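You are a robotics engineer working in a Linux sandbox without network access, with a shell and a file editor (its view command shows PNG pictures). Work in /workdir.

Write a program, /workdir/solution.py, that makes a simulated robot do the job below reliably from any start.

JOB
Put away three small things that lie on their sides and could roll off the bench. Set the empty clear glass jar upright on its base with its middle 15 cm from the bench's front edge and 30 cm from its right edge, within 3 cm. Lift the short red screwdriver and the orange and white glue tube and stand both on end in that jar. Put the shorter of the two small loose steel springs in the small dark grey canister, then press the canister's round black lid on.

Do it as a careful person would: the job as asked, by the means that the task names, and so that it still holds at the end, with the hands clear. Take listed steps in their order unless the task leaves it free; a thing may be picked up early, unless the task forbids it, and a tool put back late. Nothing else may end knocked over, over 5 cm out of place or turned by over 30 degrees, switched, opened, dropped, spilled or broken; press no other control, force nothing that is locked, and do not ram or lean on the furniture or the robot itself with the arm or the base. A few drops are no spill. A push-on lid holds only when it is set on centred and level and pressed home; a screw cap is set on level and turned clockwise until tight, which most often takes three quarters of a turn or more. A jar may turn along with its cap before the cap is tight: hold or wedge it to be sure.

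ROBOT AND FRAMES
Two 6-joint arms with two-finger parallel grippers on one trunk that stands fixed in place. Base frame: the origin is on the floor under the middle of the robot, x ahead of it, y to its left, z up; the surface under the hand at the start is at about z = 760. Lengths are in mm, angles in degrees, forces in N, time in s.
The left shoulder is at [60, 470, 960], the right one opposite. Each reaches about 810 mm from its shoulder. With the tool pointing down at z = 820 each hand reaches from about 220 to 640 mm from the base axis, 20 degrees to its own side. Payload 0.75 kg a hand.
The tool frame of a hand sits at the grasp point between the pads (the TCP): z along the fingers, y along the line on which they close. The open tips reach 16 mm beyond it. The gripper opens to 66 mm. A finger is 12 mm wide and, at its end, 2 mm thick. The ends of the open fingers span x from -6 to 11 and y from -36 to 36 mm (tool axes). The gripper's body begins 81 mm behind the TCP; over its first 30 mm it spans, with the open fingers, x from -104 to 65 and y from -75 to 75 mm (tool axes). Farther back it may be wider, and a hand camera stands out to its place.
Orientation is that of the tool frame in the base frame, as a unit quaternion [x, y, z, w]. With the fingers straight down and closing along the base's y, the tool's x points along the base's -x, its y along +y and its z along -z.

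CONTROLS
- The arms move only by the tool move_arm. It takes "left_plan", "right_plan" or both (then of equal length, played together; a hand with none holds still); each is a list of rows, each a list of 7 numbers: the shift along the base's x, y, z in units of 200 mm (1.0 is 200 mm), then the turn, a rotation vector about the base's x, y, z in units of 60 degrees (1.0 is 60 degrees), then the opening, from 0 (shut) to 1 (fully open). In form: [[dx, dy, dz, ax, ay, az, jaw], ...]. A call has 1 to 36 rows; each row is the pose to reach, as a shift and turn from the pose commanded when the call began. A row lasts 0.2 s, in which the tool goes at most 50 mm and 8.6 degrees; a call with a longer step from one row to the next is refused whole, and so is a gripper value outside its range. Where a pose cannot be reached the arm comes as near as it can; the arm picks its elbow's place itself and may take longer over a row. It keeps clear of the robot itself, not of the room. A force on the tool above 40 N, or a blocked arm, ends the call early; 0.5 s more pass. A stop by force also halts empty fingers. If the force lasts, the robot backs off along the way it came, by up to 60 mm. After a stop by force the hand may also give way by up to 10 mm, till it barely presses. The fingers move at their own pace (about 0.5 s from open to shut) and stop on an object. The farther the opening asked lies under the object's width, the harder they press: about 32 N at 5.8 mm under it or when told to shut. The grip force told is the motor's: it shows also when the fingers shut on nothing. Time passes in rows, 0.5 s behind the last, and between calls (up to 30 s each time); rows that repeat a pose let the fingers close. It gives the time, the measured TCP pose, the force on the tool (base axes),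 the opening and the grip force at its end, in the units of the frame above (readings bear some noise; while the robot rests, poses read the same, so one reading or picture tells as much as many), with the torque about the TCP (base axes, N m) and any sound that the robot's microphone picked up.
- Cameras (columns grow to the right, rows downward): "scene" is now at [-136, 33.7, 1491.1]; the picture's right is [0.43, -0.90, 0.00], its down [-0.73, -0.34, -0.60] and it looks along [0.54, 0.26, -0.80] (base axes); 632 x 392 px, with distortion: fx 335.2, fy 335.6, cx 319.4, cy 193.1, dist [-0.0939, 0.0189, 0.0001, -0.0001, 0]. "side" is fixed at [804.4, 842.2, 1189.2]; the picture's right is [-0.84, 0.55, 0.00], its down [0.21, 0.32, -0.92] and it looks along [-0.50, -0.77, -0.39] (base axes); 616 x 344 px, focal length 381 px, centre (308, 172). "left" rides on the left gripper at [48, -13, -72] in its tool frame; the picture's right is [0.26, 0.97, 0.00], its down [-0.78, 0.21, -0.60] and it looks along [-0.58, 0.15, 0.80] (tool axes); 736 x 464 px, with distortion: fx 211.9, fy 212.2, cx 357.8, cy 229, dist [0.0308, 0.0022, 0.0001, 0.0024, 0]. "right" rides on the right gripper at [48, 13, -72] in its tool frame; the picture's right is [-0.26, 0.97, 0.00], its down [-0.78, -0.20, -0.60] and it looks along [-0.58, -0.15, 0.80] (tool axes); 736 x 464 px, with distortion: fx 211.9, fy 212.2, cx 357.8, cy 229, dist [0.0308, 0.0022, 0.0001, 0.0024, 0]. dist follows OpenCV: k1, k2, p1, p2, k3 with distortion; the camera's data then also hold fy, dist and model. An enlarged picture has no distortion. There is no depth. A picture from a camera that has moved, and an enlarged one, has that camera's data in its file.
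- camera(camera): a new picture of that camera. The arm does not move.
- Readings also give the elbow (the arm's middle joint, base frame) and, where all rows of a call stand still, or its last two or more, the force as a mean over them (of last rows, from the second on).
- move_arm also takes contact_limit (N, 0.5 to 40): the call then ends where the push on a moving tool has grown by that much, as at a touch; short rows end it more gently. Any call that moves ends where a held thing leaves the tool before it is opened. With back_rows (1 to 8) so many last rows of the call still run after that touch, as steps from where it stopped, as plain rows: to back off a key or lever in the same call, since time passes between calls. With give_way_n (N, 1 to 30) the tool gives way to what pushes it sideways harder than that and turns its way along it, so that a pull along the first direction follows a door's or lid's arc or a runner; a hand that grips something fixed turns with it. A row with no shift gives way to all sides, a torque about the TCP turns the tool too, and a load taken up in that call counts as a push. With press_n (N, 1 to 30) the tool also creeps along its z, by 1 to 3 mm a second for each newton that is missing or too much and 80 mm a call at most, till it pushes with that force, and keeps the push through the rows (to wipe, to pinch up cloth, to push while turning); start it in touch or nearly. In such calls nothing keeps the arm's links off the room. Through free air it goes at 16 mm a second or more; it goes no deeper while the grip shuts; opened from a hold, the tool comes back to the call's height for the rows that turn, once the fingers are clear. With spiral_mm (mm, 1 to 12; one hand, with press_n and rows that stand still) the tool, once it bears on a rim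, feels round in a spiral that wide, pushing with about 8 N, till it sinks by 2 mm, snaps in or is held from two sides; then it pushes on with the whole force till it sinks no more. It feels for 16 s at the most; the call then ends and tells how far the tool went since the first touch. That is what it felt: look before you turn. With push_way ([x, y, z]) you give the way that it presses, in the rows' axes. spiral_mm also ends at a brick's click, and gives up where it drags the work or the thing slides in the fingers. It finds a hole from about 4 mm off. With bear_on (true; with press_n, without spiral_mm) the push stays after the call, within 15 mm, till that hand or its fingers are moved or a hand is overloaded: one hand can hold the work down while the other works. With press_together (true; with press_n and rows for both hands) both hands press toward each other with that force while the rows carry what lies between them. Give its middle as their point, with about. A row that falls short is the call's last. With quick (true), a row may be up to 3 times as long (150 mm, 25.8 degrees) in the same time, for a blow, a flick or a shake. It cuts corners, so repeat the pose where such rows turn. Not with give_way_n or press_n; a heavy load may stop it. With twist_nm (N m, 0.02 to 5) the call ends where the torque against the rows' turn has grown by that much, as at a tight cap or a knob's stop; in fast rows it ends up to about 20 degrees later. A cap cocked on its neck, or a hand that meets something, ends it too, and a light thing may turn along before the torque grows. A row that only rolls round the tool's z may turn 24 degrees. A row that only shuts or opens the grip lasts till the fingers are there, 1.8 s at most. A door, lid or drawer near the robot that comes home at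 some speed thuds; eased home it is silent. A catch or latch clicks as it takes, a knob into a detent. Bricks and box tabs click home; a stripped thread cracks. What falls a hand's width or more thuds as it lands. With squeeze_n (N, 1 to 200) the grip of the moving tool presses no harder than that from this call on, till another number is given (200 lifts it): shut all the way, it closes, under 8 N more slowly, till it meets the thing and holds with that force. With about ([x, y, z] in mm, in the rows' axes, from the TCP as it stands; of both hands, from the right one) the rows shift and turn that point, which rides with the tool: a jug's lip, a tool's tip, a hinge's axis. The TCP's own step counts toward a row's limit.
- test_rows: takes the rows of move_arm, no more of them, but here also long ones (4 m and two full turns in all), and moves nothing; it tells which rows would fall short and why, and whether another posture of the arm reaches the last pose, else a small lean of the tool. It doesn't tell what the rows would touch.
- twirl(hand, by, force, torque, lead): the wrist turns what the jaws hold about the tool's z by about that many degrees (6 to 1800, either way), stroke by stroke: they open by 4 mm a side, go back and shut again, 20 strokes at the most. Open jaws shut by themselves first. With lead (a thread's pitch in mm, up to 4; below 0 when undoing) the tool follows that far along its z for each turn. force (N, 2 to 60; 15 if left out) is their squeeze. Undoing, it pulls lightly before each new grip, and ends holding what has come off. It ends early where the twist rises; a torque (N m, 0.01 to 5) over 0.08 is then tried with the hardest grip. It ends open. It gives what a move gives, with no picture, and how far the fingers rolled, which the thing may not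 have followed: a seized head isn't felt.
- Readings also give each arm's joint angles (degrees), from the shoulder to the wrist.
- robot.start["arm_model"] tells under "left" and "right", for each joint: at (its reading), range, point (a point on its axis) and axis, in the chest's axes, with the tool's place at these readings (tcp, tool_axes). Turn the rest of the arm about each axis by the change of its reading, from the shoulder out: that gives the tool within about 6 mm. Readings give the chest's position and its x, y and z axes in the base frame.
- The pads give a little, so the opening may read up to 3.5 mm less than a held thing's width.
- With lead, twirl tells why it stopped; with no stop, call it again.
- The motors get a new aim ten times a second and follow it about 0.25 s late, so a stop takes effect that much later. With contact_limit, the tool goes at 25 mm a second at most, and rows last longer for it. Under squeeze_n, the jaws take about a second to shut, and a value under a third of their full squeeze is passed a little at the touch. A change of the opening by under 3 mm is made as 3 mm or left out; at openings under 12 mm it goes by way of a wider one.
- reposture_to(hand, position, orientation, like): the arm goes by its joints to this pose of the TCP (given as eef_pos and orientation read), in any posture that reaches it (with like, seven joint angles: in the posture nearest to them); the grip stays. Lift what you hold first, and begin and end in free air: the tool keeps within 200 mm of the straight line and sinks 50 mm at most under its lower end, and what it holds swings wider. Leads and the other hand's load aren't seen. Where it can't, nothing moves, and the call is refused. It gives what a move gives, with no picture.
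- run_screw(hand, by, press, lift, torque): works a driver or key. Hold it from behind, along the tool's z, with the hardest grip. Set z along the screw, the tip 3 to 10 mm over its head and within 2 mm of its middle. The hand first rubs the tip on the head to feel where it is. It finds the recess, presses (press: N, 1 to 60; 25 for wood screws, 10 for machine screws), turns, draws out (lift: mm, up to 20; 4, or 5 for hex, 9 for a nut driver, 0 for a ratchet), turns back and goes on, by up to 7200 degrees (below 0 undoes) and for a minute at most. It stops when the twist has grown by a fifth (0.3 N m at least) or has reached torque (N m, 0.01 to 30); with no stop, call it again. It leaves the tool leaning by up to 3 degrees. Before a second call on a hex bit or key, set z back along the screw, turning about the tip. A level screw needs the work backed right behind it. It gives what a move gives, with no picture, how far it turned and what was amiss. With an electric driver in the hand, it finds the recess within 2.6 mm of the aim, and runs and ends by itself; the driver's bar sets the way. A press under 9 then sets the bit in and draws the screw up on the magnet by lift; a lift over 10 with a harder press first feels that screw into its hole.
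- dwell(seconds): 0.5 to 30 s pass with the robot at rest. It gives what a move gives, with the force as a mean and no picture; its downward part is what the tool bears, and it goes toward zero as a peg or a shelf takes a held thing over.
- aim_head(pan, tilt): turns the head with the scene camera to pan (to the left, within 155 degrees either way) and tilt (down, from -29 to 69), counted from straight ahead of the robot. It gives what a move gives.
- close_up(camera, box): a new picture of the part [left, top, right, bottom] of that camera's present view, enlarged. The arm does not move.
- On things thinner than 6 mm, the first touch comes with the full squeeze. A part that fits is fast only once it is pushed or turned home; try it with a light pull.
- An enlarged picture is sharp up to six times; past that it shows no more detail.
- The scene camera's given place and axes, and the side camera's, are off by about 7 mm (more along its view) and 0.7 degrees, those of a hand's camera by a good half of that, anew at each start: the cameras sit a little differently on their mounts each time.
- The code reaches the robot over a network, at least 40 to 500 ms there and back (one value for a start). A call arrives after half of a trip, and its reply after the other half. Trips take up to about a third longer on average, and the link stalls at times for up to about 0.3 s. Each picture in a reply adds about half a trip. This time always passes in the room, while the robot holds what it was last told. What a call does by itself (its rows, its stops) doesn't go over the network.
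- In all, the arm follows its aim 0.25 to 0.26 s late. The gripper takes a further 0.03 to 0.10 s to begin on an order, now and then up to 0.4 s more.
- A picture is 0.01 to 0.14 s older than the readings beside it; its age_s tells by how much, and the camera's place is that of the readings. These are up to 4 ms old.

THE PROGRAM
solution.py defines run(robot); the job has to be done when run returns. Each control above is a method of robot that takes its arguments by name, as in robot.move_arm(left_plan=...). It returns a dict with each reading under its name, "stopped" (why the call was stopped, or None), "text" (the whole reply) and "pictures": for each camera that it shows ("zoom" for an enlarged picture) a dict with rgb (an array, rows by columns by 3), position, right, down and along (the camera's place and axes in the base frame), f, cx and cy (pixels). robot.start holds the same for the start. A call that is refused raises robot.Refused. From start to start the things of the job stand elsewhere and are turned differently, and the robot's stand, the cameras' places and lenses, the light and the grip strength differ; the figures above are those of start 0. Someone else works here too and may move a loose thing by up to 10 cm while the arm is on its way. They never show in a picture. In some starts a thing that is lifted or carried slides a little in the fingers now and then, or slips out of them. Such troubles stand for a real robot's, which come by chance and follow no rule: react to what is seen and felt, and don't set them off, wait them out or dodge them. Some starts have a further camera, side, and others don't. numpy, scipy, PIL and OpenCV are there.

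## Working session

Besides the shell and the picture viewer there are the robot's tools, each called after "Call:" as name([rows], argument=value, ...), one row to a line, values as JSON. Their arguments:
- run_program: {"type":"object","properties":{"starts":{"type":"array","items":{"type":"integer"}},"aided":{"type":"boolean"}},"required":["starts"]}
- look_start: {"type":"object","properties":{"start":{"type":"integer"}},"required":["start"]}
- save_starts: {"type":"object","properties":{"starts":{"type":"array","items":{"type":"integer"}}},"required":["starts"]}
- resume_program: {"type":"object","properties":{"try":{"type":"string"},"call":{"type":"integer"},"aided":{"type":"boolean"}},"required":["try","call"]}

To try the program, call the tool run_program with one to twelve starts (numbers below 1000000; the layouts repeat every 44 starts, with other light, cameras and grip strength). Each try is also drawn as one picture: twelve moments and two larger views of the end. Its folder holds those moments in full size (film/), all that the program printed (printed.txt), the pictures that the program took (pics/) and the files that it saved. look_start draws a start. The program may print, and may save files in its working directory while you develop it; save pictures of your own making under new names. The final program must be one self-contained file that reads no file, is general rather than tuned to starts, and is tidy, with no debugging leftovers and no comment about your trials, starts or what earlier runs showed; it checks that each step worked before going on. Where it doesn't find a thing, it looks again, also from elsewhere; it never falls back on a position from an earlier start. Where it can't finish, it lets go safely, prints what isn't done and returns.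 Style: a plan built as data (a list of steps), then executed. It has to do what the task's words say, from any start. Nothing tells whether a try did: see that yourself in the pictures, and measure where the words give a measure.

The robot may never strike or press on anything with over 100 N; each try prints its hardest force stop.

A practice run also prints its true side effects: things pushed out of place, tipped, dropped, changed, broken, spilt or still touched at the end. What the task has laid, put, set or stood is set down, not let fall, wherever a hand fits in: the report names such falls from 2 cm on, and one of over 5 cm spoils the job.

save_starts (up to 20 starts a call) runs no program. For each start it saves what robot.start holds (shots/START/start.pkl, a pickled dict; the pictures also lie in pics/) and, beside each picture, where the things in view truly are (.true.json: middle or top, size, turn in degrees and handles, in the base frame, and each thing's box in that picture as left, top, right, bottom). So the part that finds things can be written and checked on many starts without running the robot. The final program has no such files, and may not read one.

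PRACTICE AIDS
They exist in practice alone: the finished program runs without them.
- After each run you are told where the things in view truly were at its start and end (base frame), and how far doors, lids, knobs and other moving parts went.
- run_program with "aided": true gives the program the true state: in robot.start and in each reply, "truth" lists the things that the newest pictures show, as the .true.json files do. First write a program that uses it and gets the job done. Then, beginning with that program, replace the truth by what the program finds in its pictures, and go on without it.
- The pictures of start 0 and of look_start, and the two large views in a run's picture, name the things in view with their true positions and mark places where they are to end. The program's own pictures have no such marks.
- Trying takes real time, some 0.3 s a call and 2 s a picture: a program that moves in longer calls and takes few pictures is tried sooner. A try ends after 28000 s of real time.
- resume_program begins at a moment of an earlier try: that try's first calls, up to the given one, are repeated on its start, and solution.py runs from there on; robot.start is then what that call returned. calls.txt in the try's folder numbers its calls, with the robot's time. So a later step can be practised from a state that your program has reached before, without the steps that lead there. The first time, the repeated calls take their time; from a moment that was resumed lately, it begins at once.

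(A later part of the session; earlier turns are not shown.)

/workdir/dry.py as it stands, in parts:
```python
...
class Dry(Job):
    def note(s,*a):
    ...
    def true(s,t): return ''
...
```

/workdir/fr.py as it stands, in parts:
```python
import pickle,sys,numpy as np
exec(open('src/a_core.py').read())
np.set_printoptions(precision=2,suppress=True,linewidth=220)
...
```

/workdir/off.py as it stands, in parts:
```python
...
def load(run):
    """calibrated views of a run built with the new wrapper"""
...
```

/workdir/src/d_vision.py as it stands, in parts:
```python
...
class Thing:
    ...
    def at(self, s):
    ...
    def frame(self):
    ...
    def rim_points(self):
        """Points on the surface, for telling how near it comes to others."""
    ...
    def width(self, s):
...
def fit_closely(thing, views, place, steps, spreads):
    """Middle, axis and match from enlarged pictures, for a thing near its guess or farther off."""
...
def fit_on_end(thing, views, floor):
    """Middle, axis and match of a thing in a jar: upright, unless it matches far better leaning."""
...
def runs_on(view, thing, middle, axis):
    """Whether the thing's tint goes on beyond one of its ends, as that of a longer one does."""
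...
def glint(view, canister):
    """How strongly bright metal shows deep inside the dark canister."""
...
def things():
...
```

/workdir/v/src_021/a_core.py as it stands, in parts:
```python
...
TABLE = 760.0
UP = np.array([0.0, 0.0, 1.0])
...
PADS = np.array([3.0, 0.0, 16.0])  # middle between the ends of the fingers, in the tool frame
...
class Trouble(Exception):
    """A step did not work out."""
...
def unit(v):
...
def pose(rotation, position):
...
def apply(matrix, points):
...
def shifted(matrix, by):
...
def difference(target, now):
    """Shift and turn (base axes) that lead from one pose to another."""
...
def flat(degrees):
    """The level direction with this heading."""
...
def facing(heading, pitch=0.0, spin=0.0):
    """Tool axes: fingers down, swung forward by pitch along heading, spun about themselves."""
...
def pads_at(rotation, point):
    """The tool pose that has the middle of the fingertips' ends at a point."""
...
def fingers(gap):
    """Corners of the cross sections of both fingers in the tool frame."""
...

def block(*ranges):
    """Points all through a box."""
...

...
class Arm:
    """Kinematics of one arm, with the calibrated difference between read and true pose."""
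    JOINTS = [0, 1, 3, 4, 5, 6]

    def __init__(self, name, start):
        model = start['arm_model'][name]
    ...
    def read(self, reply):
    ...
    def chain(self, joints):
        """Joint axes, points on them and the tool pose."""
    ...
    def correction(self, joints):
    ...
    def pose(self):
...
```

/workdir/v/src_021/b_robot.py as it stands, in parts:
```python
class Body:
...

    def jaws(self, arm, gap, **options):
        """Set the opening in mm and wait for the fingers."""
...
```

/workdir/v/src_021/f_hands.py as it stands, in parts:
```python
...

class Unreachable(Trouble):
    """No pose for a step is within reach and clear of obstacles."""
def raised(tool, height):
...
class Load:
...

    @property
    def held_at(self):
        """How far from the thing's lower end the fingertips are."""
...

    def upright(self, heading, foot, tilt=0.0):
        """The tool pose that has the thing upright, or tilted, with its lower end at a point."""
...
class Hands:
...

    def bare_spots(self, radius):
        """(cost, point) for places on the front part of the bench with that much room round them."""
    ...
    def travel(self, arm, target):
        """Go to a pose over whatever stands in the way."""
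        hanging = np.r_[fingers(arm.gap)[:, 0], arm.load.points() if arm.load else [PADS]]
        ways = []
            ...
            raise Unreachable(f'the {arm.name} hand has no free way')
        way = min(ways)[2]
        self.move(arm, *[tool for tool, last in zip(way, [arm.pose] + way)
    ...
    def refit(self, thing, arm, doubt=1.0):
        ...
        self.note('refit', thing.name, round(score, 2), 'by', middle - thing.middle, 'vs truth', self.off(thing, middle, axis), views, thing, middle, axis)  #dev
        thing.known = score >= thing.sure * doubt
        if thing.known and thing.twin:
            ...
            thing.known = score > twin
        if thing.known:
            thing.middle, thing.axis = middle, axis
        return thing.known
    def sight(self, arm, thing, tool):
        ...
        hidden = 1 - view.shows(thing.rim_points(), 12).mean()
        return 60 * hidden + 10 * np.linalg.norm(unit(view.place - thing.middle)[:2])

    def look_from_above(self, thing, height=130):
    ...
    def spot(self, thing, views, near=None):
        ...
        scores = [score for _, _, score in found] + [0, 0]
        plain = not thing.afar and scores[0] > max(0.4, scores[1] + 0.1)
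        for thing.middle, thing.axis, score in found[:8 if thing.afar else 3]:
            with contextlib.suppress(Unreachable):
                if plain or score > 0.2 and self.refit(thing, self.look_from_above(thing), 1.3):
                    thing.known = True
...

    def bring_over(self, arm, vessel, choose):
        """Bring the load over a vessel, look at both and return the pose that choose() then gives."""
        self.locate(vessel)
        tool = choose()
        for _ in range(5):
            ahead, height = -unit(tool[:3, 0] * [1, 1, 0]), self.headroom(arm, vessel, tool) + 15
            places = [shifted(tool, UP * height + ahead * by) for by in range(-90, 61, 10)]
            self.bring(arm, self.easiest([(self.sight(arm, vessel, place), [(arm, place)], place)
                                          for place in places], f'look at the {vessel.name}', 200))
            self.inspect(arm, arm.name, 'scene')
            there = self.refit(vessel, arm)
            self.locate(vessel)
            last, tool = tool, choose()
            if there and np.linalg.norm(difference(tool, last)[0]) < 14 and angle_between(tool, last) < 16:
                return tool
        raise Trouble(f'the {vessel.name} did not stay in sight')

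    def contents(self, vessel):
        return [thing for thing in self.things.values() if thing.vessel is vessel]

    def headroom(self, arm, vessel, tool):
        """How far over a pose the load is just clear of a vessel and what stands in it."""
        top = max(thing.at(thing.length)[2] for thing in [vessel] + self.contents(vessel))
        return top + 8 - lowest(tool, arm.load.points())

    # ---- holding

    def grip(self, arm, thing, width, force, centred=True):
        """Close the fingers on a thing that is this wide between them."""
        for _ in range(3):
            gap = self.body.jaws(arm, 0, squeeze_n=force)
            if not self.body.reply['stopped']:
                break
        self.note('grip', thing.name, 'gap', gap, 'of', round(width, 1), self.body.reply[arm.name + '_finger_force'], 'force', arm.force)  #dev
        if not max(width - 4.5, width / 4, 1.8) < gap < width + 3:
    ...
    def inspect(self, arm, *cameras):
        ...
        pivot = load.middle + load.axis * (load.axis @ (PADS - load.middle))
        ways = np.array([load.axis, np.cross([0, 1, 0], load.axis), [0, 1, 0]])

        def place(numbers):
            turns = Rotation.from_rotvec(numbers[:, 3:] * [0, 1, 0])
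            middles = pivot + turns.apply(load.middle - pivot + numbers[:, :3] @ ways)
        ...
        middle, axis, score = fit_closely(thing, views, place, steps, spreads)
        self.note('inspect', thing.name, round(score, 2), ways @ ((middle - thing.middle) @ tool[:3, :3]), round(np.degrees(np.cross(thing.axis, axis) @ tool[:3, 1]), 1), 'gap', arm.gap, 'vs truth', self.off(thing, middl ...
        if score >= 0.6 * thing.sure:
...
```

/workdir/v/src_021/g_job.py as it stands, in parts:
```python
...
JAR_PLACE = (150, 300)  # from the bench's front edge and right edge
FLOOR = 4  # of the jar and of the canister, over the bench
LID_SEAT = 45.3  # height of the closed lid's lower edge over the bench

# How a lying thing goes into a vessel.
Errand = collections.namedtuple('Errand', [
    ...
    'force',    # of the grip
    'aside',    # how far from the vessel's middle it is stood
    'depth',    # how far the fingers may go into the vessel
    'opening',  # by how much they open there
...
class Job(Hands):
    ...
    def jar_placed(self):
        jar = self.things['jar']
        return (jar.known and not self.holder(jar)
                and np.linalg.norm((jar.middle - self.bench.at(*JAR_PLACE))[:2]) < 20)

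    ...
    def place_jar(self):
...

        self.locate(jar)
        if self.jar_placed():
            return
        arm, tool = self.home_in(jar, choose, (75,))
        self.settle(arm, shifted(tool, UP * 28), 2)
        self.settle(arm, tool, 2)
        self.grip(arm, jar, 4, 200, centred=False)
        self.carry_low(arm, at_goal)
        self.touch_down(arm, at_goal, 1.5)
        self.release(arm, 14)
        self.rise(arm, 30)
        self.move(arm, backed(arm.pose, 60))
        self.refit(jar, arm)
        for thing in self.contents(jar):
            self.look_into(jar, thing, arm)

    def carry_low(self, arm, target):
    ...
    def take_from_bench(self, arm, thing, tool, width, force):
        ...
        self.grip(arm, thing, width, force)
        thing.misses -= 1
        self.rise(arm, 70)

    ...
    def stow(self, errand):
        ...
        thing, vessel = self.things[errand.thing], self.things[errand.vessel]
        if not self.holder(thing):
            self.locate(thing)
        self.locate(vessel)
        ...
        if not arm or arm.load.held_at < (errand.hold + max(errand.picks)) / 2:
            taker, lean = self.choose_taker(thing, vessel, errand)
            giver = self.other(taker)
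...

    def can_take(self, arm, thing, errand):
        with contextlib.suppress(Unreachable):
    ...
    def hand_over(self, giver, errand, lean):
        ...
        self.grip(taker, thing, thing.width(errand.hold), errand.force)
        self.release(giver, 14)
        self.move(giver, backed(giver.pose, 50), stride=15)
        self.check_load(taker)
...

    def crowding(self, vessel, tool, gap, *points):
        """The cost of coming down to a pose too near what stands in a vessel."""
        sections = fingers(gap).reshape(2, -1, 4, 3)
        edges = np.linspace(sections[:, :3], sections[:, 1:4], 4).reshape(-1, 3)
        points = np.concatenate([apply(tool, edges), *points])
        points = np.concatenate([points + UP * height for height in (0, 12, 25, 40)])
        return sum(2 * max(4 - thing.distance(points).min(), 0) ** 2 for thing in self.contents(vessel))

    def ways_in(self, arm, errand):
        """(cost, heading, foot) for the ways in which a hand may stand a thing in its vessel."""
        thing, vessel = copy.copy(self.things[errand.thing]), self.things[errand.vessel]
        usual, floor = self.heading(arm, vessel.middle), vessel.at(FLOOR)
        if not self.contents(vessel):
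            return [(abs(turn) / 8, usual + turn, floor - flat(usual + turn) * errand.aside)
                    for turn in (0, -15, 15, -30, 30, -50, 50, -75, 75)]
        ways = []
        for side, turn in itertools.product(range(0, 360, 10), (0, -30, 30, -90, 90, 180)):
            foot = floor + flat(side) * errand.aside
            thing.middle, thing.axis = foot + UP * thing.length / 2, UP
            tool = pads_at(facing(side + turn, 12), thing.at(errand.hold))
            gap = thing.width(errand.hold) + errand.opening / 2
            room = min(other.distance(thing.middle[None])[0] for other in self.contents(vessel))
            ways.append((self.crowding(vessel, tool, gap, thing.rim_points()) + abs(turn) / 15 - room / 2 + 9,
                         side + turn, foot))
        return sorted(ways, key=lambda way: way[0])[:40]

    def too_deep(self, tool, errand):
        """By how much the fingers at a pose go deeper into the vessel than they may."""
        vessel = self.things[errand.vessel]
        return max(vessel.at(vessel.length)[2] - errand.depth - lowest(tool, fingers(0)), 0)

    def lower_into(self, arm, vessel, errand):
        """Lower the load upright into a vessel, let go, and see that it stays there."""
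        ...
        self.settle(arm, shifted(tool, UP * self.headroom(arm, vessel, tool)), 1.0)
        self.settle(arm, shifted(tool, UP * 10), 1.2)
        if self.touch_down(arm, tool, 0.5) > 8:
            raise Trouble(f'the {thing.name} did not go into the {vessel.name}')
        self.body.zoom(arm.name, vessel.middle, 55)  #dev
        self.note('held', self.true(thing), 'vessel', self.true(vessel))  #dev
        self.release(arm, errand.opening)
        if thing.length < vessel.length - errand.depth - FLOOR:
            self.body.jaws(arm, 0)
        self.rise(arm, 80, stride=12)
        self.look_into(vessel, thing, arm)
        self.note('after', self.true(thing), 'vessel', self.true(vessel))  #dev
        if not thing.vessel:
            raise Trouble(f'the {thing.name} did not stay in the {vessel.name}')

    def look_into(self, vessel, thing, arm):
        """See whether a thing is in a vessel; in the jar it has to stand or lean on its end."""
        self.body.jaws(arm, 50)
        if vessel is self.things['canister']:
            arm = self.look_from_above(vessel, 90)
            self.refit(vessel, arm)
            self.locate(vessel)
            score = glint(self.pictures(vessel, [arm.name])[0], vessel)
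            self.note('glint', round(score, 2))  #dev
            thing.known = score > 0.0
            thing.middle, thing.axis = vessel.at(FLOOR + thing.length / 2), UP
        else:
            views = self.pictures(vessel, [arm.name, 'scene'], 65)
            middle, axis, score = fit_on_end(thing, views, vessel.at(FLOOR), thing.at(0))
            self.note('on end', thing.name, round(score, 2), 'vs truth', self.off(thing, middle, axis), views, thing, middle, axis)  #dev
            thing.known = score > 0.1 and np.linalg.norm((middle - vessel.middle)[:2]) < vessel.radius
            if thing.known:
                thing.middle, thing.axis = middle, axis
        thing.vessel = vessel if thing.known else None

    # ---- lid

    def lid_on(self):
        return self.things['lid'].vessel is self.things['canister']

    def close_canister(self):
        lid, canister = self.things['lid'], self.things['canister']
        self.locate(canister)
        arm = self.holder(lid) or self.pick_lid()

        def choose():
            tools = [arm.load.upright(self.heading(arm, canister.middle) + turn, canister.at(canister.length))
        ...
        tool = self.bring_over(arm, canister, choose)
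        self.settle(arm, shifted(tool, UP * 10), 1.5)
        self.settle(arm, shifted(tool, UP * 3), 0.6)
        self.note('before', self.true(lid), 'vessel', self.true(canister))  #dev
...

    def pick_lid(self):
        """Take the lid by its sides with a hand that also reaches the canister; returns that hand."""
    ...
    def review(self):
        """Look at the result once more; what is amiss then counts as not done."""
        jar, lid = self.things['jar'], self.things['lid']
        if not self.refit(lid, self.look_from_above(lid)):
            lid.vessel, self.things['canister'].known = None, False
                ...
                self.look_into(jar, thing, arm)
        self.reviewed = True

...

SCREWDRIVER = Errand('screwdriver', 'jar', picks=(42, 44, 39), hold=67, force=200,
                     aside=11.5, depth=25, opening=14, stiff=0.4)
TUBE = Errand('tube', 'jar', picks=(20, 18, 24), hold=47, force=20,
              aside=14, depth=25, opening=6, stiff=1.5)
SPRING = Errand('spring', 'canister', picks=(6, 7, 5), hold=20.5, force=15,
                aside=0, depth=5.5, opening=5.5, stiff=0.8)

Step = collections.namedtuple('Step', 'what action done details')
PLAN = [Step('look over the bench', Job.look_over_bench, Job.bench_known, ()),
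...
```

```bash
cd /workdir && cat src/c_calib.py; cat build.py; cat devwrap.py 2>/dev/null || ls; cat exp8.py
```

```text
# ---------------------------------------------------------------- calibration

TOUCH_NOISE = 0.4


def below(u, v):
    """Directions of a stereographic map of everything under a camera."""
    r2 = u * u + v * v
    return np.stack([2 * u, 2 * v, r2 - 1], -1) / (1 + r2)[..., None]


def landmarks(view):
    """Distinct spots of a view: their rays (camera axes) and their upright SIFT descriptions."""
    step = 0.5 / view.focal[0]
    u, v = np.meshgrid(*[np.arange(-0.9, 0.9, 0.01)] * 2)
    seen = view.sees(view.place + 1000 * below(u, v))
    u, v = np.meshgrid(np.arange(u[seen].min(), u[seen].max(), step),
                       np.arange(v[seen].min(), v[seen].max(), step))
    points = view.place + 1000 * below(u, v)
    grey = view.sample(cv2.cvtColor(view.rgb, cv2.COLOR_RGB2GRAY), points)
    usable = cv2.erode(np.uint8(view.sees(points)), np.ones((7, 7), np.uint8))
    sift = cv2.SIFT_create(contrastThreshold=0.015)
    spots = {}
    for spot in sift.detect(grey, usable):
        if spot.size < 14:
            spot.angle = 0
            spots[round(spot.pt[0]), round(spot.pt[1]), round(spot.size)] = spot
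    spots, looks = sift.compute(grey, sorted(spots.values(), key=lambda s: -s.response)[:1200])
    if looks is None:
        return np.zeros((0, 3)), np.zeros((0, 128), np.float32)
    at = (np.array([spot.pt for spot in spots]) - 0.25) * step + [u[0, 0], v[0, 0]]
    return below(*at.T) @ view.pose[:3, :3], np.sqrt(looks / looks.sum(1, keepdims=True))


def link_landmarks(views, found, slack):
    """Lists of (view, landmark) that show the same spot; slack is the angle that a ray may miss."""
    pairs = []
    for i, j in itertools.combinations(range(len(views)), 2):
        (rays_a, looks_a), (rays_b, looks_b) = found[i], found[j]
        if min(len(rays_a), len(rays_b)) < 20 or np.allclose(views[i].place, views[j].place):
            continue
        a, b = (np.float32(rays @ view.pose[:3, :3].T)
                for rays, view in ((rays_a, views[i]), (rays_b, views[j])))
        base = np.float32(unit(views[j].place - views[i].place))
        across = unit(np.cross(base, a)).astype(np.float32) @ b.T
        fits = ((np.abs(across) < slack) & (a @ b.T > 0.75)
                & ((a @ base)[:, None] - (b @ base)[None] > -slack))
        alike = np.where(fits, looks_a @ looks_b.T, 0)
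        rows, best = np.arange(len(alike)), alike.argmax(1)
        first, mutual = alike[rows, best], alike.argmax(0)[best] == rows
        alike[rows, best] = 0
        good = mutual & (first > 0.92) & (1 - first < 0.55 * (1 - alike.max(1)))
        rows, best = rows[good], best[good]
        if len(rows) < 12:
            continue
        if slack > 0.05:
            u, v = rays_a[rows], rays_b[best]
            _, agree = cv2.findEssentialMat(u[:, :2] / u[:, 2:], v[:, :2] / v[:, 2:], np.eye(3),
                                            cv2.RANSAC, 0.99, 0.003, 300)
            if agree is None or agree.sum() < 11:
                continue
            rows, best = rows[agree.ravel() > 0], best[agree.ravel() > 0]
        pairs += [(-first[x], (i, x), (j, y)) for x, y in zip(rows, best)]
    tracks = {}
    for _, one, other in sorted(pairs):
        a, b = (tracks.setdefault(key, dict([key])) for key in (one, other))
        if not a.keys() & b.keys():
            a.update(b)
            tracks.update({key: a for key in b.items()})
    return [list(t.items()) for t in {id(t): t for t in tracks.values()}.values() if len(t) >= 3]


def adjust(body, views, found, slack, touches=()):
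    """Fit joint offsets, camera mounts and landmark places to all pictures at once.

    Touches are (arm, joints, read pose) of shut fingers resting on the bench.
    Returns how many well-fitting landmarks each view shows.
    """
    tracks = link_landmarks(views, found, slack)
    if len(tracks) < 50:
        return np.zeros(len(views), int)
    which = np.array([i for track in tracks for i, _ in track])
    spot = np.array([k for k, track in enumerate(tracks) for _ in track])
    rays = np.array([found[i][0][x] for track in tracks for i, x in track])
    firsts = np.flatnonzero(np.diff(spot, prepend=-1))
    poses = np.array([view.pose for view in views])[which]
    seen = np.einsum('nij,nj->ni', poses[:, :3, :3], rays)
    range_ = np.minimum((poses[:, 2, 3] - TABLE - 20) / np.maximum(-seen[:, 2], 0.1), 1500)
    places = (np.add.reduceat(poses[:, :3, 3] + seen * range_[:, None], firsts)
              / np.bincount(spot)[:, None])
    slot = {'left': 0, 'right': 14, 'scene': 20}
    spread = np.r_[np.tile(np.r_[[0.03, 0.02, 0.02, 0.05, 0.05, 0.05], [0.002] * 2,
                                 [0.006] * 3, [3.5] * 3], 2), [0.012] * 3, [8.0] * 3]
    noise = np.array([0.4 / min(view.focal[0], 500) for view in views])[which]
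    noise = noise * np.array([0.6 if view.camera == 'scene' else 1 for view in views])[which]
    left, right = body.arms.values()
    numbers = np.r_[left.offsets, body.mounts['left'], right.offsets, body.mounts['right'],
                    body.mounts['scene']]
    for turn in range(20):
        for name, at in slot.items():
            body.mounts[name] = numbers[at + 8:at + 14].copy()
            if name in body.arms:
                body.arms[name].offsets = numbers[at:at + 8].copy()
        effect = np.zeros((len(views), 6, 34))
        for i, view in enumerate(views):
            body.locate(view)
            at = slot[view.camera]
            effect[i, :3, at + 8:at + 11] = effect[i, 3:, at + 11:at + 14] = view.pose[:3, :3]
            if view.joints is not None:
                arm = body.arms[view.camera]
                terms = arm.error_terms(view.joints)
                axes, points, _ = arm.chain(view.joints + terms @ arm.offsets)
                effect[i, :, at:at + 8] = np.r_[axes.T, np.cross(axes, view.place - points).T] @ terms
        poses = np.array([view.pose for view in views])[which]
        sight = places[spot] - poses[:, :3, 3]
        length = np.linalg.norm(sight, axis=1)
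        sight /= length[:, None]
        seen = np.einsum('nij,nj->ni', poses[:, :3, :3], rays)
        miss = np.linalg.norm(sight - seen, axis=1)
        scale = np.maximum(noise, 0.3 * slack * 0.7 ** turn)
        weight = 1 / np.hypot(scale, miss)
        by_place = (np.eye(3) - sight[:, :, None] * sight[:, None]) * (weight / length)[:, None, None]
        by_number = np.concatenate([skew(seen) * weight[:, None, None], -by_place], 2) @ effect[which]
        residual = (sight - seen) * weight[:, None]
        own = np.linalg.inv(np.add.reduceat(by_place @ by_place, firsts) + 1e-7 * np.eye(3))
        cross = np.add.reduceat(by_place @ by_number, firsts)
        pull = np.add.reduceat(by_place @ residual[:, :, None], firsts)
        rows, mixed = by_number.reshape(-1, 34), cross.reshape(-1, 34)
        normal = rows.T @ rows - mixed.T @ (own @ cross).reshape(-1, 34) + np.diag(spread ** -2)
        slope = rows.T @ residual.ravel() - mixed.T @ (own @ pull).ravel() + numbers / spread ** 2
        for arm, joints, told in touches:
            tip = min(apply(arm.correction(joints) @ told, fingers(0)[0]), key=lambda point: point[2])
            axes, points, _ = arm.chain(joints)
            row, at = np.zeros(34), slot[arm.name]
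            row[at:at + 8] = np.cross(axes, tip - points)[:, 2] @ arm.error_terms(joints)
            normal += np.outer(row, row) / TOUCH_NOISE ** 2
            slope += row * (tip[2] - TABLE) / TOUCH_NOISE ** 2
        step = -np.linalg.solve(normal, slope)
        numbers += step
        move = (own @ (pull + cross @ step[:, None]))[:, :, 0]
        places -= move / np.maximum(1, 3 * np.linalg.norm(move, axis=1) / length[firsts])[:, None]
    fits = miss < 2.5 * noise
    sure = np.add.reduceat(fits.astype(int), firsts) >= 3
    return np.bincount(which[fits & sure[spot]], minlength=len(views))


PARK = {'left': pose(facing(0), [330, 500, 1060]), 'right': pose(facing(20), [300, -380, 1060])}
# Places high over the bench, each with the (heading, pitch, spin) from which a hand looks round.
SURVEY = {
    'left': [((400, 470, 1080), [(0, 0, 0), (90, 10, 0), (-80, 15, 10)]),
             ((520, 400, 1010), [(-100, 5, 0), (0, 25, 70), (70, 20, 0), (-10, -5, 0)]),
             ((400, 300, 1090), [(-30, 15, -70), (60, 20, 0), (-110, 20, -40)]),
             ((470, 200, 1030), [(-120, 20, -90), (-30, 25, 60), (30, 15, -40)]),
             ((330, 160, 1060), [(-50, 0, 0), (-130, 25, -90), (20, 25, 20)]),
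             ((380, 70, 980), [(-50, 15, -90), (-50, 15, 70)])],
    'right': [((290, -130, 1070), [(50, 0, 0), (120, 20, 60), (-10, 20, -20)]),
              ((410, -70, 1020), [(50, 15, 90), (120, 25, 0), (-10, 15, 0), (50, 10, -80)]),
              ((320, 0, 1060), [(60, 15, 0), (130, 30, 70), (0, 30, -50)]),
              ((420, 90, 1050), [(60, 40, 0)]),
              ((300, 60, 970), [(70, 20, 0), (70, 20, 90), (60, 20, -80)]),
              ((330, -60, 950), [(40, -10, 0), (60, 0, -70)])]}


def survey(body):
    """Pictures of the bench from the head and from the empty hands in many postures."""
    body.look('scene')
    views = [body.zoom('scene', np.array([x, y, TABLE]), 170) for x, y in ((420, 0), (500, 380))]
    for name, arm in body.arms.items():
        if arm.load:
            continue
        for place, turns in SURVEY[name]:
            for turn in turns:
                target = pose(facing(*turn), place)
                if arm.posture(target) is not None:
                    body.go(arm, target)
                    views.append(body.look(name))
        body.go(arm, PARK[name])
    return views


def calibrate(body, views):
    """Calibrate arms and cameras from pictures alone; returns the pictures' landmarks."""
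    found = [landmarks(view) for view in views]
    for slack in (0.2, 0.008):
        counts = adjust(body, views, found, slack)
    for name in body.arms:
        if sum(count >= 15 for view, count in zip(views, counts) if view.camera == name) < 8:
            raise Trouble(f'the {name} arm could not be calibrated')
    return found
import glob,pickle,sys,re
s=''.join(open(f).read() for f in sorted(glob.glob('/workdir/src/*.py')))
if sys.argv[1:]==['final']:
    s=''.join(l for l in s.splitlines(True) if not l.rstrip().endswith('#dev'))
else:
    s+=''.join(open(f).read() for f in sys.argv[1:])+open('/workdir/devwrap.py').read()+'_CAL={}\n'
open('/workdir/solution.py','w').write(s); compile(s,'s','exec')

import pickle as _pk, traceback as _tb, time as _time
np.set_printoptions(precision=1,suppress=True,linewidth=200)
class _Rec:
    def __init__(s,r): s._r=r; s.start=r.start; s.Refused=r.Refused; s._log=[]; s.truth={}; s._see(r.start); s.notes=[]
    def _see(s,rep):
        for t in rep.get('truth') or []: s.truth[t['name']]=t
    def __getattr__(s,n):
        def f(**k):
            rep=getattr(s._r,n)(**k); s._see(rep); keep={a:b for a,b in rep.items() if a not in('text','pictures')}
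            if 'heard' in rep.get('text','') or rep.get('stopped'): keep['text']=rep['text']
            keep['pictures']={c:{**p,'rgb':cv2.imencode('.png',p['rgb'])[1]} for c,p in rep.get('pictures',{}).items()}
            s._log.append((n,k,keep)); return rep
        return f
_run=run; _BODY=[]; _init=Body.__init__
def _init2(s,r): _init(s,r); _BODY.append(s)
Body.__init__=_init2
def _key(st): return str((st['left_eef_pos'],st['left_joint angles'],round(st['pictures']['scene']['f'],1)))
def _numbers(b): L,R=b.arms.values(); return np.r_[L.offsets,b.mounts['left'],R.offsets,b.mounts['right'],b.mounts['scene']]
def cached(body):
    x=_CAL.get(_key(body.robot.start))
    if x is None: return False
    x=np.array(x)
    for name,at in {'left':0,'right':14,'scene':20}.items():
        body.mounts[name]=x[at+8:at+14].copy()
        if name in body.arms: body.arms[name].offsets=x[at:at+8].copy()
    return True
def run(robot):
    r=_Rec(robot); t=_time.time()
    try: _run(r)
    finally:
        _pk.dump((robot.start,r._log),open('log.pkl','wb')); print('real s',round(_time.time()-t))
        if _BODY: _pk.dump((_key(robot.start),_numbers(_BODY[0]).tolist(),r.notes),open('cal.pkl','wb'))
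_NAMES={'screwdriver':'short screwdriver'}
def _true(s,thing):
    t=s.body.robot.truth.get(_NAMES.get(thing.name,thing.name))
    return t and f"{np.array(t['centre']).round(1).tolist()} tilt {t.get('tilt')}"
def _off(s,thing,m,a):
    t=s.body.robot.truth.get(_NAMES.get(thing.name,thing.name))
    return t and f"{(m-t['centre']).round(1).tolist()} tilt {np.degrees(np.arccos(min(abs(a[2]),1))):.0f}/{t.get('tilt')}"
def _note(s,*a):
    r=s.body.robot
    if len(a)>4 and isinstance(a[-3],Thing):
        views,thing,m,ax=a[-4:]; a=a[:-4]; ims=[]
        for v in views:
            im=np.ascontiguousarray(np.where(v.free[...,None]>0,v.rgb,v.rgb//2+[0,0,40]).astype(np.uint8)[...,::-1]); P,_,sh=thing.outline(m[None],ax[None],v.place)
            for p,ok in zip(v.project(P[0][sh[0]]),v.sees(P[0][sh[0]])): cv2.circle(im,tuple(np.int32(np.clip(p,-9000,9000)*8).tolist()),16,(0,255,255) if ok else (255,0,255),-1,cv2.LINE_AA,3)
            cv2.imwrite(f'fit_{len(r._log):03d}_{v.camera}.jpg',im)
    line=f'{len(r._log)} '+' '.join(str(x) for x in a if not (isinstance(x,tuple) and any(isinstance(y,np.ndarray) for y in x))).replace('np.float64','')
    r.notes.append(line); open('notes.txt','a').write(line+'\n')
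Hands.note=_note; Hands.true=_true; Hands.off=_off
def _angles(s,t):
    y=t[:3,1]; h=heading_of(y)-90; f=flat(h)
    return f"h{(h+180)%360-180:.0f} p{np.degrees(np.arctan2(t[:3,2]@f,-t[2,2])):.0f} r{np.degrees(np.arcsin(y[2])):.0f}"
Hands.angles=_angles

def _lid(self):
    lid, canister = self.things['lid'], self.things['canister']
    rng=np.random.default_rng(int(abs(self.body.robot.start['left_eef_pos'][0])*10))
    def state(tag,*a): self.note(tag,*a,'lid',self.true(lid),'can',self.true(canister),self.body.sounds)
    for d in (3.5,2.5,1.5,0,0,0):
        arm=self.pick_lid()
        def choose():
            tools = [arm.load.upright(self.heading(arm, canister.middle) + turn, canister.at(canister.length)) for turn in range(-60, 61, 15)]
            return self.easiest([(angle_between(tool, arm.pose) / 15, [(arm, tool)], tool) for tool in tools],'reach the canister', 200)
        if arm.pose[2,3]<TABLE+110: self.rise(arm,TABLE+110-arm.pose[2,3])
        tool = self.bring_over(arm, canister, choose)
        way=flat(rng.uniform(0,360))*d; tool=shifted(tool,way)
        self.settle(arm, shifted(tool, UP * 14), 1.5)
        self.settle(arm, shifted(tool, UP * 5), 0.7)
        self.body.zoom(arm.name, canister.at(49), 35)
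        state('before',way[:2])
        self.body.sounds=''
        self.touch_down(arm, tool, 3.5)
        state('downed',(lid.middle-canister.middle))
        self.release(arm,14); state('released')
        self.rise(arm,60)
        lid.base=TABLE+47.5; lid.middle[2]=lid.base+3.5; lid.axis=UP
        arm=self.look_from_above(canister,100)
        self.refit(lid,arm)
        self.body.zoom('scene', canister.at(40), 45)
        state('seen',(lid.middle-canister.middle)[:2])
        self.body.jaws(arm,0)
        options=[]
        for pitch,turn in itertools.product(range(0,41,5),(0,-30,30)):
            R=facing(self.heading(arm,lid.middle)+turn,pitch); t=pose(R,lid.at(7)-R@(PADS+[5.5*min(pitch/5,1),0,0]))
            options.append((pitch/3+abs(turn)/10,[(arm,t)],t))
        t=self.easiest(options,'press')
        self.bring(arm,shifted(t,UP*30)); self.settle(arm,shifted(t,UP*7),1.2)
        self.body.go(arm,t,stride=5,free=False)
        for f in (5,10,15,22):
            self.body.press(arm,f); state('  press',f,(apply(arm.pose,PADS)-apply(t,PADS)),arm.force)
            if 'snap' in self.body.sounds: break
        self.rise(arm,60); self.body.jaws(arm,50)
        self.refit(lid,self.look_from_above(canister,100))
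        state('after')
        if 'snap' in self.body.sounds: return
        canister.known=True
def run(robot):
    job=Job(robot); job.look_over_bench()
    try: _lid(job)
    except Trouble as t: job.note('TROUBLE',t)
```

```bash
cd /workdir && ls; ls tries 2>/dev/null | tail -30; cat dry.py; cat lg.py
```

```text
ba.py
ba_006_start10.pkl
ba_006_start3.pkl
build.py
calib1.py
devwrap.py
dry.py
exp1.py
exp2.py
exp3.py
exp4.py
exp5.py
exp6.py
exp7.py
exp8.py
fing.py
fing2.py
fitk.py
fr.pkl
fr.py
fr2.py
geo.py
lg.py
lib0.py
mont.py
off.py
pics
plot.py
ref10.npy
ref3.npy
refits.pkl
runs
s7.py
shots
solution.py
src
start0
stops.py
t1.py
t10.py
t11.py
t12.py
t13.py
t14.py
t15.py
t16.py
t17.py
t18.py
t19.py
t2.py
t20.py
t21.py
t22.py
t23.py
t24.py
t25.py
t26.py
t27.py
t28.py
t29.py
t3.py
t30.py
t31.py
t32.py
t33.py
t34.py
t35.py
t36.py
t37.py
t38.py
t39.py
t4.py
t40.py
t5.py
t6.py
t7.py
t8.py
t9.py
tab.py
v
# kinematic dry run: ideal robot, things where the layout has them
exec(open('off.py').read())
exec(open('devwrap.py').read().split('def _angles')[1].join(['def _angles','']))
from tab import truth
s=int(sys.argv[1]); body,views=load(f'014_start{s}'); V=[v for v in views if v.index<76 and (v.zoom or v.camera!='scene')]; B=Bench(V); T0=truth(s)
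N={'jar':'glass jar','canister':'canister','lid':'canister lid','screwdriver':'short screwdriver','tube':'glue tube','spring':'short spring'}
sh=np.array(T0['workbench end']['top'])-[300,0,760]; B.forget(np.array(T0["canister"]["centre"]),35); B.forget(np.array(T0["glass jar"]["centre"]),49); B.forget(sh+[320,-110,760],36)
class Dry(Job):
    def note(s,*a):
        if a[0] not in ('  settle','down','grip','after','before','pressed','held','touch',''): out.append(' '.join(str(x) for x in a).replace('np.float64','')[:170])
    def true(s,t): return ''
    def refit(s,*a): return True
    def inspect(s,*a): pass
    def look_into(s,v,t,a):
        if v.name=='canister': s.look_from_above(v,90); t.middle=v.at(18)
        t.vessel=v
    def grip(s,arm,thing,w,f,**k): arm.gap=w; arm.load=Load(thing,arm.pose)
def go(arm,*targets,stride=40,**k):
    path=body.route(arm,targets,stride); arm.told,arm.joints=path[-1]
    for t,j in path:
        if arm.room(j)<10: out.append(f'!! room {arm.name} {np.degrees(j).round()}'); break
def jaws(arm,g,**k): arm.gap=g
def press(*a,**k): body.sounds='snap'
body.call=lambda *a,**k:None; body.go=go; body.jaws=jaws; body.zoom=lambda *a:None; body.press=press; body.reply={'text':'','stopped':None}
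def setup(lay):
    T=truth(lay)
    J=Dry(Fake(body.robot.start)); J.body=body; J.arms=list(body.arms.values()); J.bench=B
    for a in J.arms: a.load=None; go(a,PARK[a.name])
    for n,hd,c in (('jar',0,None),('canister',0,None),('lid',0,[320,-110]),('screwdriver',7,[584,402]),('tube',-68,[587,441]),('spring',21,[586,304])):
        c=T[N[n]]['centre'][:2] if c is None else c+sh[:2]; t=J.things[n]; t.middle,t.axis=t.resting(c[0],c[1],np.radians(hd)); t.known=True
    return J
if __name__=='__main__':
  for lay in map(int,sys.argv[2:] or [s]):
    out=[]; t=time.time(); J=setup(lay)
    try:
        for a in J.arms: J.feel_bench(a)
        for st in PLAN[1:]: t1=time.time(); st.action(J,*st.details); out.append(f'== {st.what} {st.done(J,*st.details)} {time.time()-t1:.0f}s')
        J.finish()
    except Trouble as e: out.append('TROUBLE '+str(e))
    print(lay,round(time.time()-t),'s:','\n'.join(out))
import pickle,sys,numpy as np
np.set_printoptions(precision=1,suppress=True,linewidth=220)
st,log=pickle.load(open(f'/workdir/runs/{sys.argv[1]}/log.pkl','rb')); h=sys.argv[2]; names=sys.argv[5:]
for i in range(int(sys.argv[3]),min(int(sys.argv[4]),len(log))):
    n,k,r=log[i]; tr={t['name']:t for t in r.get('truth') or []}
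    s=f'{i} {n[:8]} '+str({a:(len(b) if 'plan' in a else b) for a,b in k.items() if a!='box'})
    if h+'_eef_pos' in r: s+=f" t{r['t']} {r[h+'_eef_pos']} F{r[h+'_contact_force']} gap {r[h+'_finger_gap']} {r[h+'_finger_force']}"
    if r.get('stopped'): s+=' STOP '+r['stopped']
    if 'text' in r: s+=' '+' '.join(l for l in r['text'].split('\n') if 'heard' in l)
    for x in names:
        if x in tr: s+=f" |{x[:8]} {[int(c) for c in tr[x]['centre']]} {tr[x].get('tilt')}"
    print(s)
```

```bash
cd /workdir && cat > ed1.py <<'EOF'
import re
def sub(path, old, new, count=1):
    s=open(path).read()
    assert s.count(old)>=1, (path, old[:60])
    assert count!=1 or s.count(old)==1, (path, s.count(old), old[:60])
    open(path,'w').write(s.replace(old,new))
def between(path, a, b, new):
    s=open(path).read(); i=s.index(a); j=s.index(b,i)
    open(path,'w').write(s[:i]+new+s[j:])
EOF
cat > e1.py <<'EOF'
from ed1 import *
A,B,F,G='src/a_core.py','src/b_robot.py','src/f_hands.py','src/g_job.py'
sub(A,'''    JOINTS = [0, 1, 3, 4, 5, 6]
''','''    JOINTS = [0, 1, 3, 4, 5, 6]
    GIVE = np.radians([0.153, 0.153, 0.153, 0.57, 0.57, 0.57]) / 1000  # of each joint, per N mm
''')
sub(B,'''    def jaws(self''','''    def push(self, arm, resting, force):
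        """Push straight down from a resting command, with each joint led by as much as it gives."""
        joints = arm.solve(resting, arm.joints)
        if joints is None:
            raise Trouble(f'the {arm.name} hand cannot push here')
        axes, points, tool = arm.chain(joints)
        torques = np.cross(axes, apply(tool, PADS) - points) @ (-UP * force)
        return self.play(arm, [arm.chain(joints + arm.GIVE * torques)[2]] * 3)

    def jaws(self''')

sub(F,'''    def bare_spots(''','''    def lowest_parts(self, arm):
        """The fingertips and the load, in the tool frame."""
        return np.r_[fingers(arm.gap)[:, :4].reshape(-1, 3), arm.load.points() if arm.load else [PADS]]

    def bare_spots(''')
between(F,'        hanging = np.r_[','        way = min(ways)[2]','''        parts, ways = self.lowest_parts(arm), []
        for height in (0, 880, 930, 990, 1060):
            way = [raised(arm.pose, height), raised(target, height), target]
            try:
                path = self.body.route(arm, way, 15)
            except Trouble:
                continue
            tools = [(arm.pose, arm.joints)] + [(arm.correction(joints) @ told, joints) for told, joints in path]
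            rooms = [min(self.room(arm, tool, joints), self.distance(apply(tool, parts)))
                     for tool, joints in tools]
            if min(rooms) > min(2, rooms[0] - 2):
                ways.append((max(min(30, rooms[0], rooms[-1]) - min(rooms), 3), height, way))
                if ways[-1][0] == 3:
                    break
        if not ways:
            raise Unreachable(f'the {arm.name} hand has no free way')
''')
between(F,'        thing.known = score >= thing.sure * doubt','        if thing.known:\n            thing.middle, thing.axis = middle','''        thing.known = score >= thing.sure * doubt and not (thing.afar and runs_on(views[0], thing, middle, axis))
''')
sub(F,'''        return 60 * hidden + 10 * np.linalg.norm(unit(view.place - thing.middle)[:2])
''','''        room = self.distance(apply(tool, self.lowest_parts(arm)))
        return 60 * hidden + 10 * np.linalg.norm(unit(view.place - thing.middle)[:2]) + max(20 - room, 0) ** 2 / 5
''')
sub(F,"scores[0] > max(0.4, scores[1] + 0.1)","scores[0] > max(0.5, scores[1] + 0.1)")
sub(F,"self.look_from_above(thing), 1.3)","self.look_from_above(thing), 1.5)")
between(F,'    def bring_over(','    def contents(','''    def bring_over(self, arm, vessel, choose):
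        """Bring the load over a vessel, look at both and return the pose that choose() then gives."""
        self.locate(vessel)
        tool = choose()
        for _ in range(5):
            ahead, height = -unit(tool[:3, 0] * [1, 1, 0]), self.headroom(arm, vessel, tool) + 15
            options = [(self.sight(arm, vessel, place) + higher / 8, [(arm, place)], place)
                       for by, higher in itertools.product(range(-90, 61, 10), (0, 25, 55))
                       for place in [shifted(tool, UP * (height + higher) + ahead * by)]]
            self.bring(arm, self.easiest(options, f'look at the {vessel.name}', 200))
            self.inspect(arm, arm.name, 'scene')
            there = self.refit(vessel, arm)
            if there:
                self.see_standing(vessel, arm, self.contents(vessel))
            self.locate(vessel)
            last, tool = tool, choose()
            if there and np.linalg.norm(difference(tool, last)[0]) < 14 and angle_between(tool, last) < 16:
                return tool
        raise Trouble(f'the {vessel.name} did not stay in sight')

    def see_standing(self, vessel, arm, expected):
        """Those of the expected things that stand or lean in the jar; their places are updated."""
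        if vessel is not self.things['jar'] or not expected:
            return []
        views, seen = self.pictures(vessel, [arm.name, 'scene'], 65), []
        for thing in expected:
            middle, axis, score = fit_on_end(thing, views, vessel.at(FLOOR))
            self.note('on end', thing.name, round(score, 2), 'vs truth', self.off(thing, middle, axis), views, thing, middle, axis)  #dev
            if score > 0.2 and np.linalg.norm((middle - vessel.middle)[:2]) < vessel.radius:
                thing.middle, thing.axis = middle, axis
                seen.append(thing)
        return seen

''')
between(F,'        def place(numbers):\n            turns','        self.note(\'inspect\'','''        steps = np.array([1, 0.7, 0.5, 2.5 / thing.length])
        spreads = np.array([2.5, 1.5, 1.5, 0.07] if thing.lying else [0.15, 1.5, 1.5, 0.01])

        def fit_swung(degrees):
            def place(numbers):
                turns = Rotation.from_rotvec((numbers[:, 3:] + np.radians(degrees)) * [0, 1, 0])
                middles = pivot + turns.apply(load.middle - pivot + numbers[:, :3] @ ways)
                return apply(tool, middles), turns.apply(load.axis) @ tool[:3, :3].T
            return fit_closely(thing, views, place, steps, spreads)

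        middle, axis, score = fit_swung(0)
        if score < 0.6 * thing.sure and thing.lying:
            middle, axis, score = max(map(fit_swung, (-60, -40, -20, 20, 40, 60)), key=lambda found: found[2])
''')
sub(F,'''        ways = np.array([load.axis, np.cross([0, 1, 0], load.axis), [0, 1, 0]])

''','''        ways = np.array([load.axis, np.cross([0, 1, 0], load.axis), [0, 1, 0]])
''')
between(F,'    @property\n    def held_at','    def upright(','')
sub(F,'''class Unreachable(Trouble):''','''FLOOR = 4  # of the jar and of the canister, over the bench


class Unreachable(Trouble):''')
sub(G,'''FLOOR = 4  # of the jar and of the canister, over the bench
''','')

# ---- job
sub(G,'''        self.refit(jar, arm)
        for thing in self.contents(jar):
            self.look_into(jar, thing, arm)
''','''        if self.contents(jar):
            self.look_into(jar, self.contents(jar))
        else:
            self.refit(jar, arm)
''')
sub(G,'''        self.locate(jar)
        if self.jar_placed():
            return
''','''        self.locate(jar)
        if self.jar_placed():
            return
        for arm in self.arms:
            if arm.load and jar.misses:
                self.lay_down(arm)
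        jar.misses += 1
''')
sub(G,'''        self.rise(arm, 30)
        self.move(arm, backed(arm.pose, 60))
''','''        jar.misses = 0
        self.rise(arm, 30)
        self.move(arm, backed(arm.pose, 60))
''')
sub(G,'''        thing.misses -= 1
''','''        thing.misses, thing.passed = thing.misses - 1, False
''')
between(G,'        if not self.holder(thing):\n            self.locate(thing)','            taker, lean = self.choose_taker','''        if self.lost_at(thing, vessel) and self.look_into(vessel, [thing], 20):
            return
        if not self.holder(thing):
            self.locate(thing)
        self.locate(vessel)
        arm = self.holder(thing)
        if not (arm and thing.passed):
''')
sub(G,'''    def can_take(''','''    def lost_at(self, thing, vessel):
        """Whether a thing that has gone missing was last over a vessel."""
        return (not thing.known and thing.middle is not None and vessel.middle is not None
                and np.linalg.norm((thing.middle - vessel.middle)[:2]) < vessel.radius + 25)

    def can_take(''')
sub(G,'''        self.release(giver, 14)
''','''        thing.passed = True
        self.release(giver, 14)
''')
between(G,'    def crowding(','    def too_deep(','''    def crowding(self, vessel, tool, gap, *points):
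        """The cost of coming down to a pose too near what stands in a vessel."""
        points = np.concatenate([apply(tool, finger_edges(gap)), *points])
        points = np.concatenate([points + UP * height for height in (0, 12, 25, 40)])
        return sum(2 * max(5 - thing.distance(points).min(), 0) ** 2 for thing in self.contents(vessel))

    def ways_in(self, arm, errand):
        """(cost, heading, foot) for the ways in which a hand may stand a thing in its vessel.

        The first thing goes to the side of the nearer arm, whose fingers can then straddle it.
        """
        thing, vessel = copy.copy(self.things[errand.thing]), self.things[errand.vessel]
        floor, rim = vessel.at(FLOOR), vessel.at(vessel.length)
        if not self.contents(vessel):
            nearer = min(self.arms, key=lambda one: np.linalg.norm(floor - one.points[0]))
            foot = floor - flat(self.heading(nearer, floor)) * errand.aside
            return [(abs(turn) / 8, self.heading(arm, floor) + turn, foot)
                    for turn in (0, -15, 15, -30, 30, -50, 50, -75, 75)]
        ways, gap = [], thing.width(errand.hold) + errand.opening
        thing.middle, thing.axis = UP * thing.length / 2, UP
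        surface, edges = thing.rim_points(), finger_edges(gap)
        for side, aside, turn in itertools.product(
                range(0, 360, 10), errand.aside + np.array([-2, 0, 2, 4]), (0, -30, 30, -90, 90, 180)):
            foot = floor + flat(side) * aside
            tool = pads_at(facing(side + turn, 12), foot + UP * errand.hold)
            inside = apply(tool, edges) - rim
            to_wall = vessel.radius - 3 - np.linalg.norm(inside[inside[:, 2] < 0, :2], axis=1).max()
            ways.append((self.crowding(vessel, tool, gap, surface + foot) + 2 * max(5 - to_wall, 0) ** 2
                         + abs(turn) / 15, side + turn, foot))
        return sorted(ways, key=lambda way: way[0])[:100]

''')
between(G,"        self.settle(arm, shifted(tool, UP * 10), 1.2)\n",'    # ---- lid','''        self.settle(arm, shifted(tool, UP * 10), 1.2)
        if errand.nudge and not self.contents(vessel):
            outward = unit((apply(tool, arm.load.middle) - vessel.middle) * [1, 1, 0])
            tool = shifted(tool, outward * errand.nudge)
            self.body.go(arm, shifted(tool, UP * 5), stride=3, free=False)
        if self.touch_down(arm, tool, 0.5) > 8:
            raise Trouble(f'the {thing.name} did not go into the {vessel.name}')
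        self.body.zoom(arm.name, vessel.middle, 55)  #dev
        self.note('held', self.true(thing), 'vessel', self.true(vessel))  #dev
        self.release(arm, errand.opening)
        if thing.length < vessel.length - errand.depth - FLOOR:
            self.body.jaws(arm, 0)
        self.rise(arm, 80, stride=12)
        self.note('after', self.true(thing), 'vessel', self.true(vessel))  #dev
        if not self.look_into(vessel, self.contents(vessel) + [thing]):
            raise Trouble(f'not all stayed in the {vessel.name}')

    def look_into(self, vessel, expected, higher=0):
        """See whether things are in a vessel; in the jar they have to stand or lean on their ends."""
        for arm in self.free_arms():
            self.body.jaws(arm, 50)
        for thing in expected:
            thing.known = thing.known and thing.vessel is vessel
        for _ in range(3):
            self.locate(vessel)
            arm = self.look_from_above(vessel, 2 * vessel.length + higher)
            if self.refit(vessel, arm):
                break
        else:
            raise Trouble(f'the {vessel.name} did not stay in sight')
        seen = self.see_standing(vessel, arm, expected)
        if vessel is self.things['canister']:
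            score = glint(self.pictures(vessel, [arm.name])[0], vessel)
            self.note('glint', round(score, 2))  #dev
            for thing in expected if score > 0.55 else ():
                thing.middle, thing.axis = vessel.at(FLOOR + thing.length / 2), UP
                seen.append(thing)
        for thing in expected:
            thing.known, thing.vessel = (True, vessel) if thing in seen else (False, None)
        return seen == expected

''')
between(G,"    def close_canister(self):","        arm = self.holder(lid) or",'''    def close_canister(self):
        lid, canister = self.things['lid'], self.things['canister']
        if self.lost_at(lid, canister):
            self.look_at_lid()
        self.locate(canister)
''')
between(G,"        self.settle(arm, shifted(tool, UP * 10), 1.5)\n","    def pick_lid(",'''        self.settle(arm, shifted(tool, UP * 12), 1.5)
        self.settle(arm, shifted(tool, UP * 4), 0.6)
        self.note('before', self.true(lid), 'vessel', self.true(canister))  #dev
        self.body.sounds = ''
        self.touch_down(arm, tool, 3.0)
        resting = arm.commanded
        for force in (8, 12, 16, 20, 24):
            stopped = self.body.push(arm, resting, force)
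            self.note('  push', force, self.body.sounds, stopped, difference(arm.pose, tool)[0], arm.force, arm.gap, self.true(lid), 'vessel', self.true(canister))  #dev
            if stopped or 'snap' in self.body.sounds or arm.pose[2, 3] < tool[2, 3] - 7:
                break
        self.body.push(arm, resting, 0)
        self.check_load(arm)
        snapped = 'snap' in self.body.sounds
        if snapped or abs(arm.gap - 2 * lid.radius) > 4:
            self.release(arm, 14)
            self.rise(arm, 60)
            if self.look_at_lid() and snapped:
                lid.vessel = canister
        self.note('after', self.true(lid), 'vessel', self.true(canister))  #dev
        if not self.lid_on():
            raise Trouble('the lid did not snap on')

    def look_at_lid(self):
        """See whether the lid lies on top of the canister."""
        lid, canister = self.things['lid'], self.things['canister']
        lid.base = TABLE + LID_SEAT + 0.5
        lid.middle, lid.axis = lid.resting(*canister.middle[:2], 0)
        arm = self.look_from_above(lid, 110)
        canister.known = self.refit(lid, arm, 1.5)
        if lid.known:
            canister.middle = np.r_[lid.middle[:2], canister.middle[2]]
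        return lid.known

''')
between(G,"        jar, lid = self.things['jar'], self.things['lid']\n","        self.reviewed = True",'''        jar = self.things['jar']
        self.look_into(jar, self.contents(jar), 10)
''')
sub(G,"Look at the result once more;","Look at the jar once more;")
between(G,"SCREWDRIVER = Errand","Step = coll",'''SCREWDRIVER = Errand('screwdriver', 'jar', picks=(42, 44, 39), hold=67, force=200,
                     aside=11.5, nudge=6, depth=25, opening=14, stiff=0.4)
TUBE = Errand('tube', 'jar', picks=(20, 18, 24), hold=47, force=20,
              aside=11, nudge=0, depth=25, opening=7.5, stiff=1.5)
SPRING = Errand('spring', 'canister', picks=(6, 7, 5), hold=20.5, force=15,
                aside=0, nudge=0, depth=5.5, opening=5.5, stiff=0.8)

''')
sub(G,"""    'aside',    # how far from the vessel's middle it is stood
""","""    'aside',    # how far from the vessel's middle it goes in
    'nudge',    # how far it is then moved on towards the wall, to make room
""")
sub(A,'''def block(''','''def finger_edges(gap):
    """Points along the edges of both fingers in the tool frame."""
    sections = fingers(gap).reshape(2, -1, 4, 3)
    return np.linspace(sections[:, :3], sections[:, 1:4], 5).reshape(-1, 3)


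def block(''')
EOF
python3 e1.py && python3 build.py && cat off.py | head -40
```

```text
import pickle,glob,json,sys,time,cv2,numpy as np
from mont import mont
np.set_printoptions(precision=1,suppress=True,linewidth=200)
for f in sorted(glob.glob('/workdir/src/*.py')): exec(compile(open(f).read(),f,'exec'))
def loadlog(run):
    st,log=pickle.load(open(glob.glob(f'/workdir/runs/{run}/log.pkl')[0] if not run.endswith('/') else run+'log.pkl','rb'))
    for n,k,rep in log:
        for p in rep.get('pictures',{}).values(): p['rgb']=cv2.imdecode(p['rgb'],1)
    return st,log
class Fake:
    def __init__(s,st): s.start=st
def oldviews(run,start):
    st=pickle.load(open(f'shots/{start}/start.pkl','rb')); body=Body(Fake(st)); views=[]
    for f in sorted(glob.glob(f'runs/{run}/pics/*.json')):
        n=f.split('/')[-1][:-5]; c=n[4:]
        if n.startswith('000') or c=='scene': continue
        p=json.load(open(f)); p['rgb']=cv2.imread(f[:-4]+'png')[...,::-1]
        if c=='zoom': views.append(body.finish(p,'scene')); continue
        a=body.arms[c]; a.read(st); M=inverse(a.told)@View(st['pictures'][c],c).told
        T=View(p,c).told@inverse(M); a.joints=a.posture(T,-20); a.told=T; a.gap=66
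        views.append(body.finish(p,c))
    return body,views
def replay(run,x=None):
    """body + list of (call index, view) for every picture of a logged run"""
    st,log=loadlog(run); body=Body(Fake(st)); views=[]
    if x is not None: setnum(body,x)
    for i,(n,k,rep) in enumerate(log):
        if 'left_eef_pos' in rep:
            for a in body.arms.values(): a.read(rep)
        for c,p in rep.get('pictures',{}).items():
            if k['camera']=='side': continue
            v=body.finish(p,k['camera']); v.zoom=c=='zoom'; v.index=i; v.truth={t['name']:t for t in rep.get('truth') or []}
            if v.joints is not None: v.tool_told=body.arms[v.camera].told; v.gap=body.arms[v.camera].gap
            views.append(v)
    return body,views
def old006(run):
    L=pickle.load(open(f'runs/{run}/log.pkl','rb')); st=L[-1][2]; body=Body(Fake(st)); views=[]
    for tag,rd,rep in L[:-1]:
        for a in body.arms.values(): a.read(rd)
        h='left' if tag=='L' else 'right'; views.append(body.finish(rep['pictures'][h],h))
```

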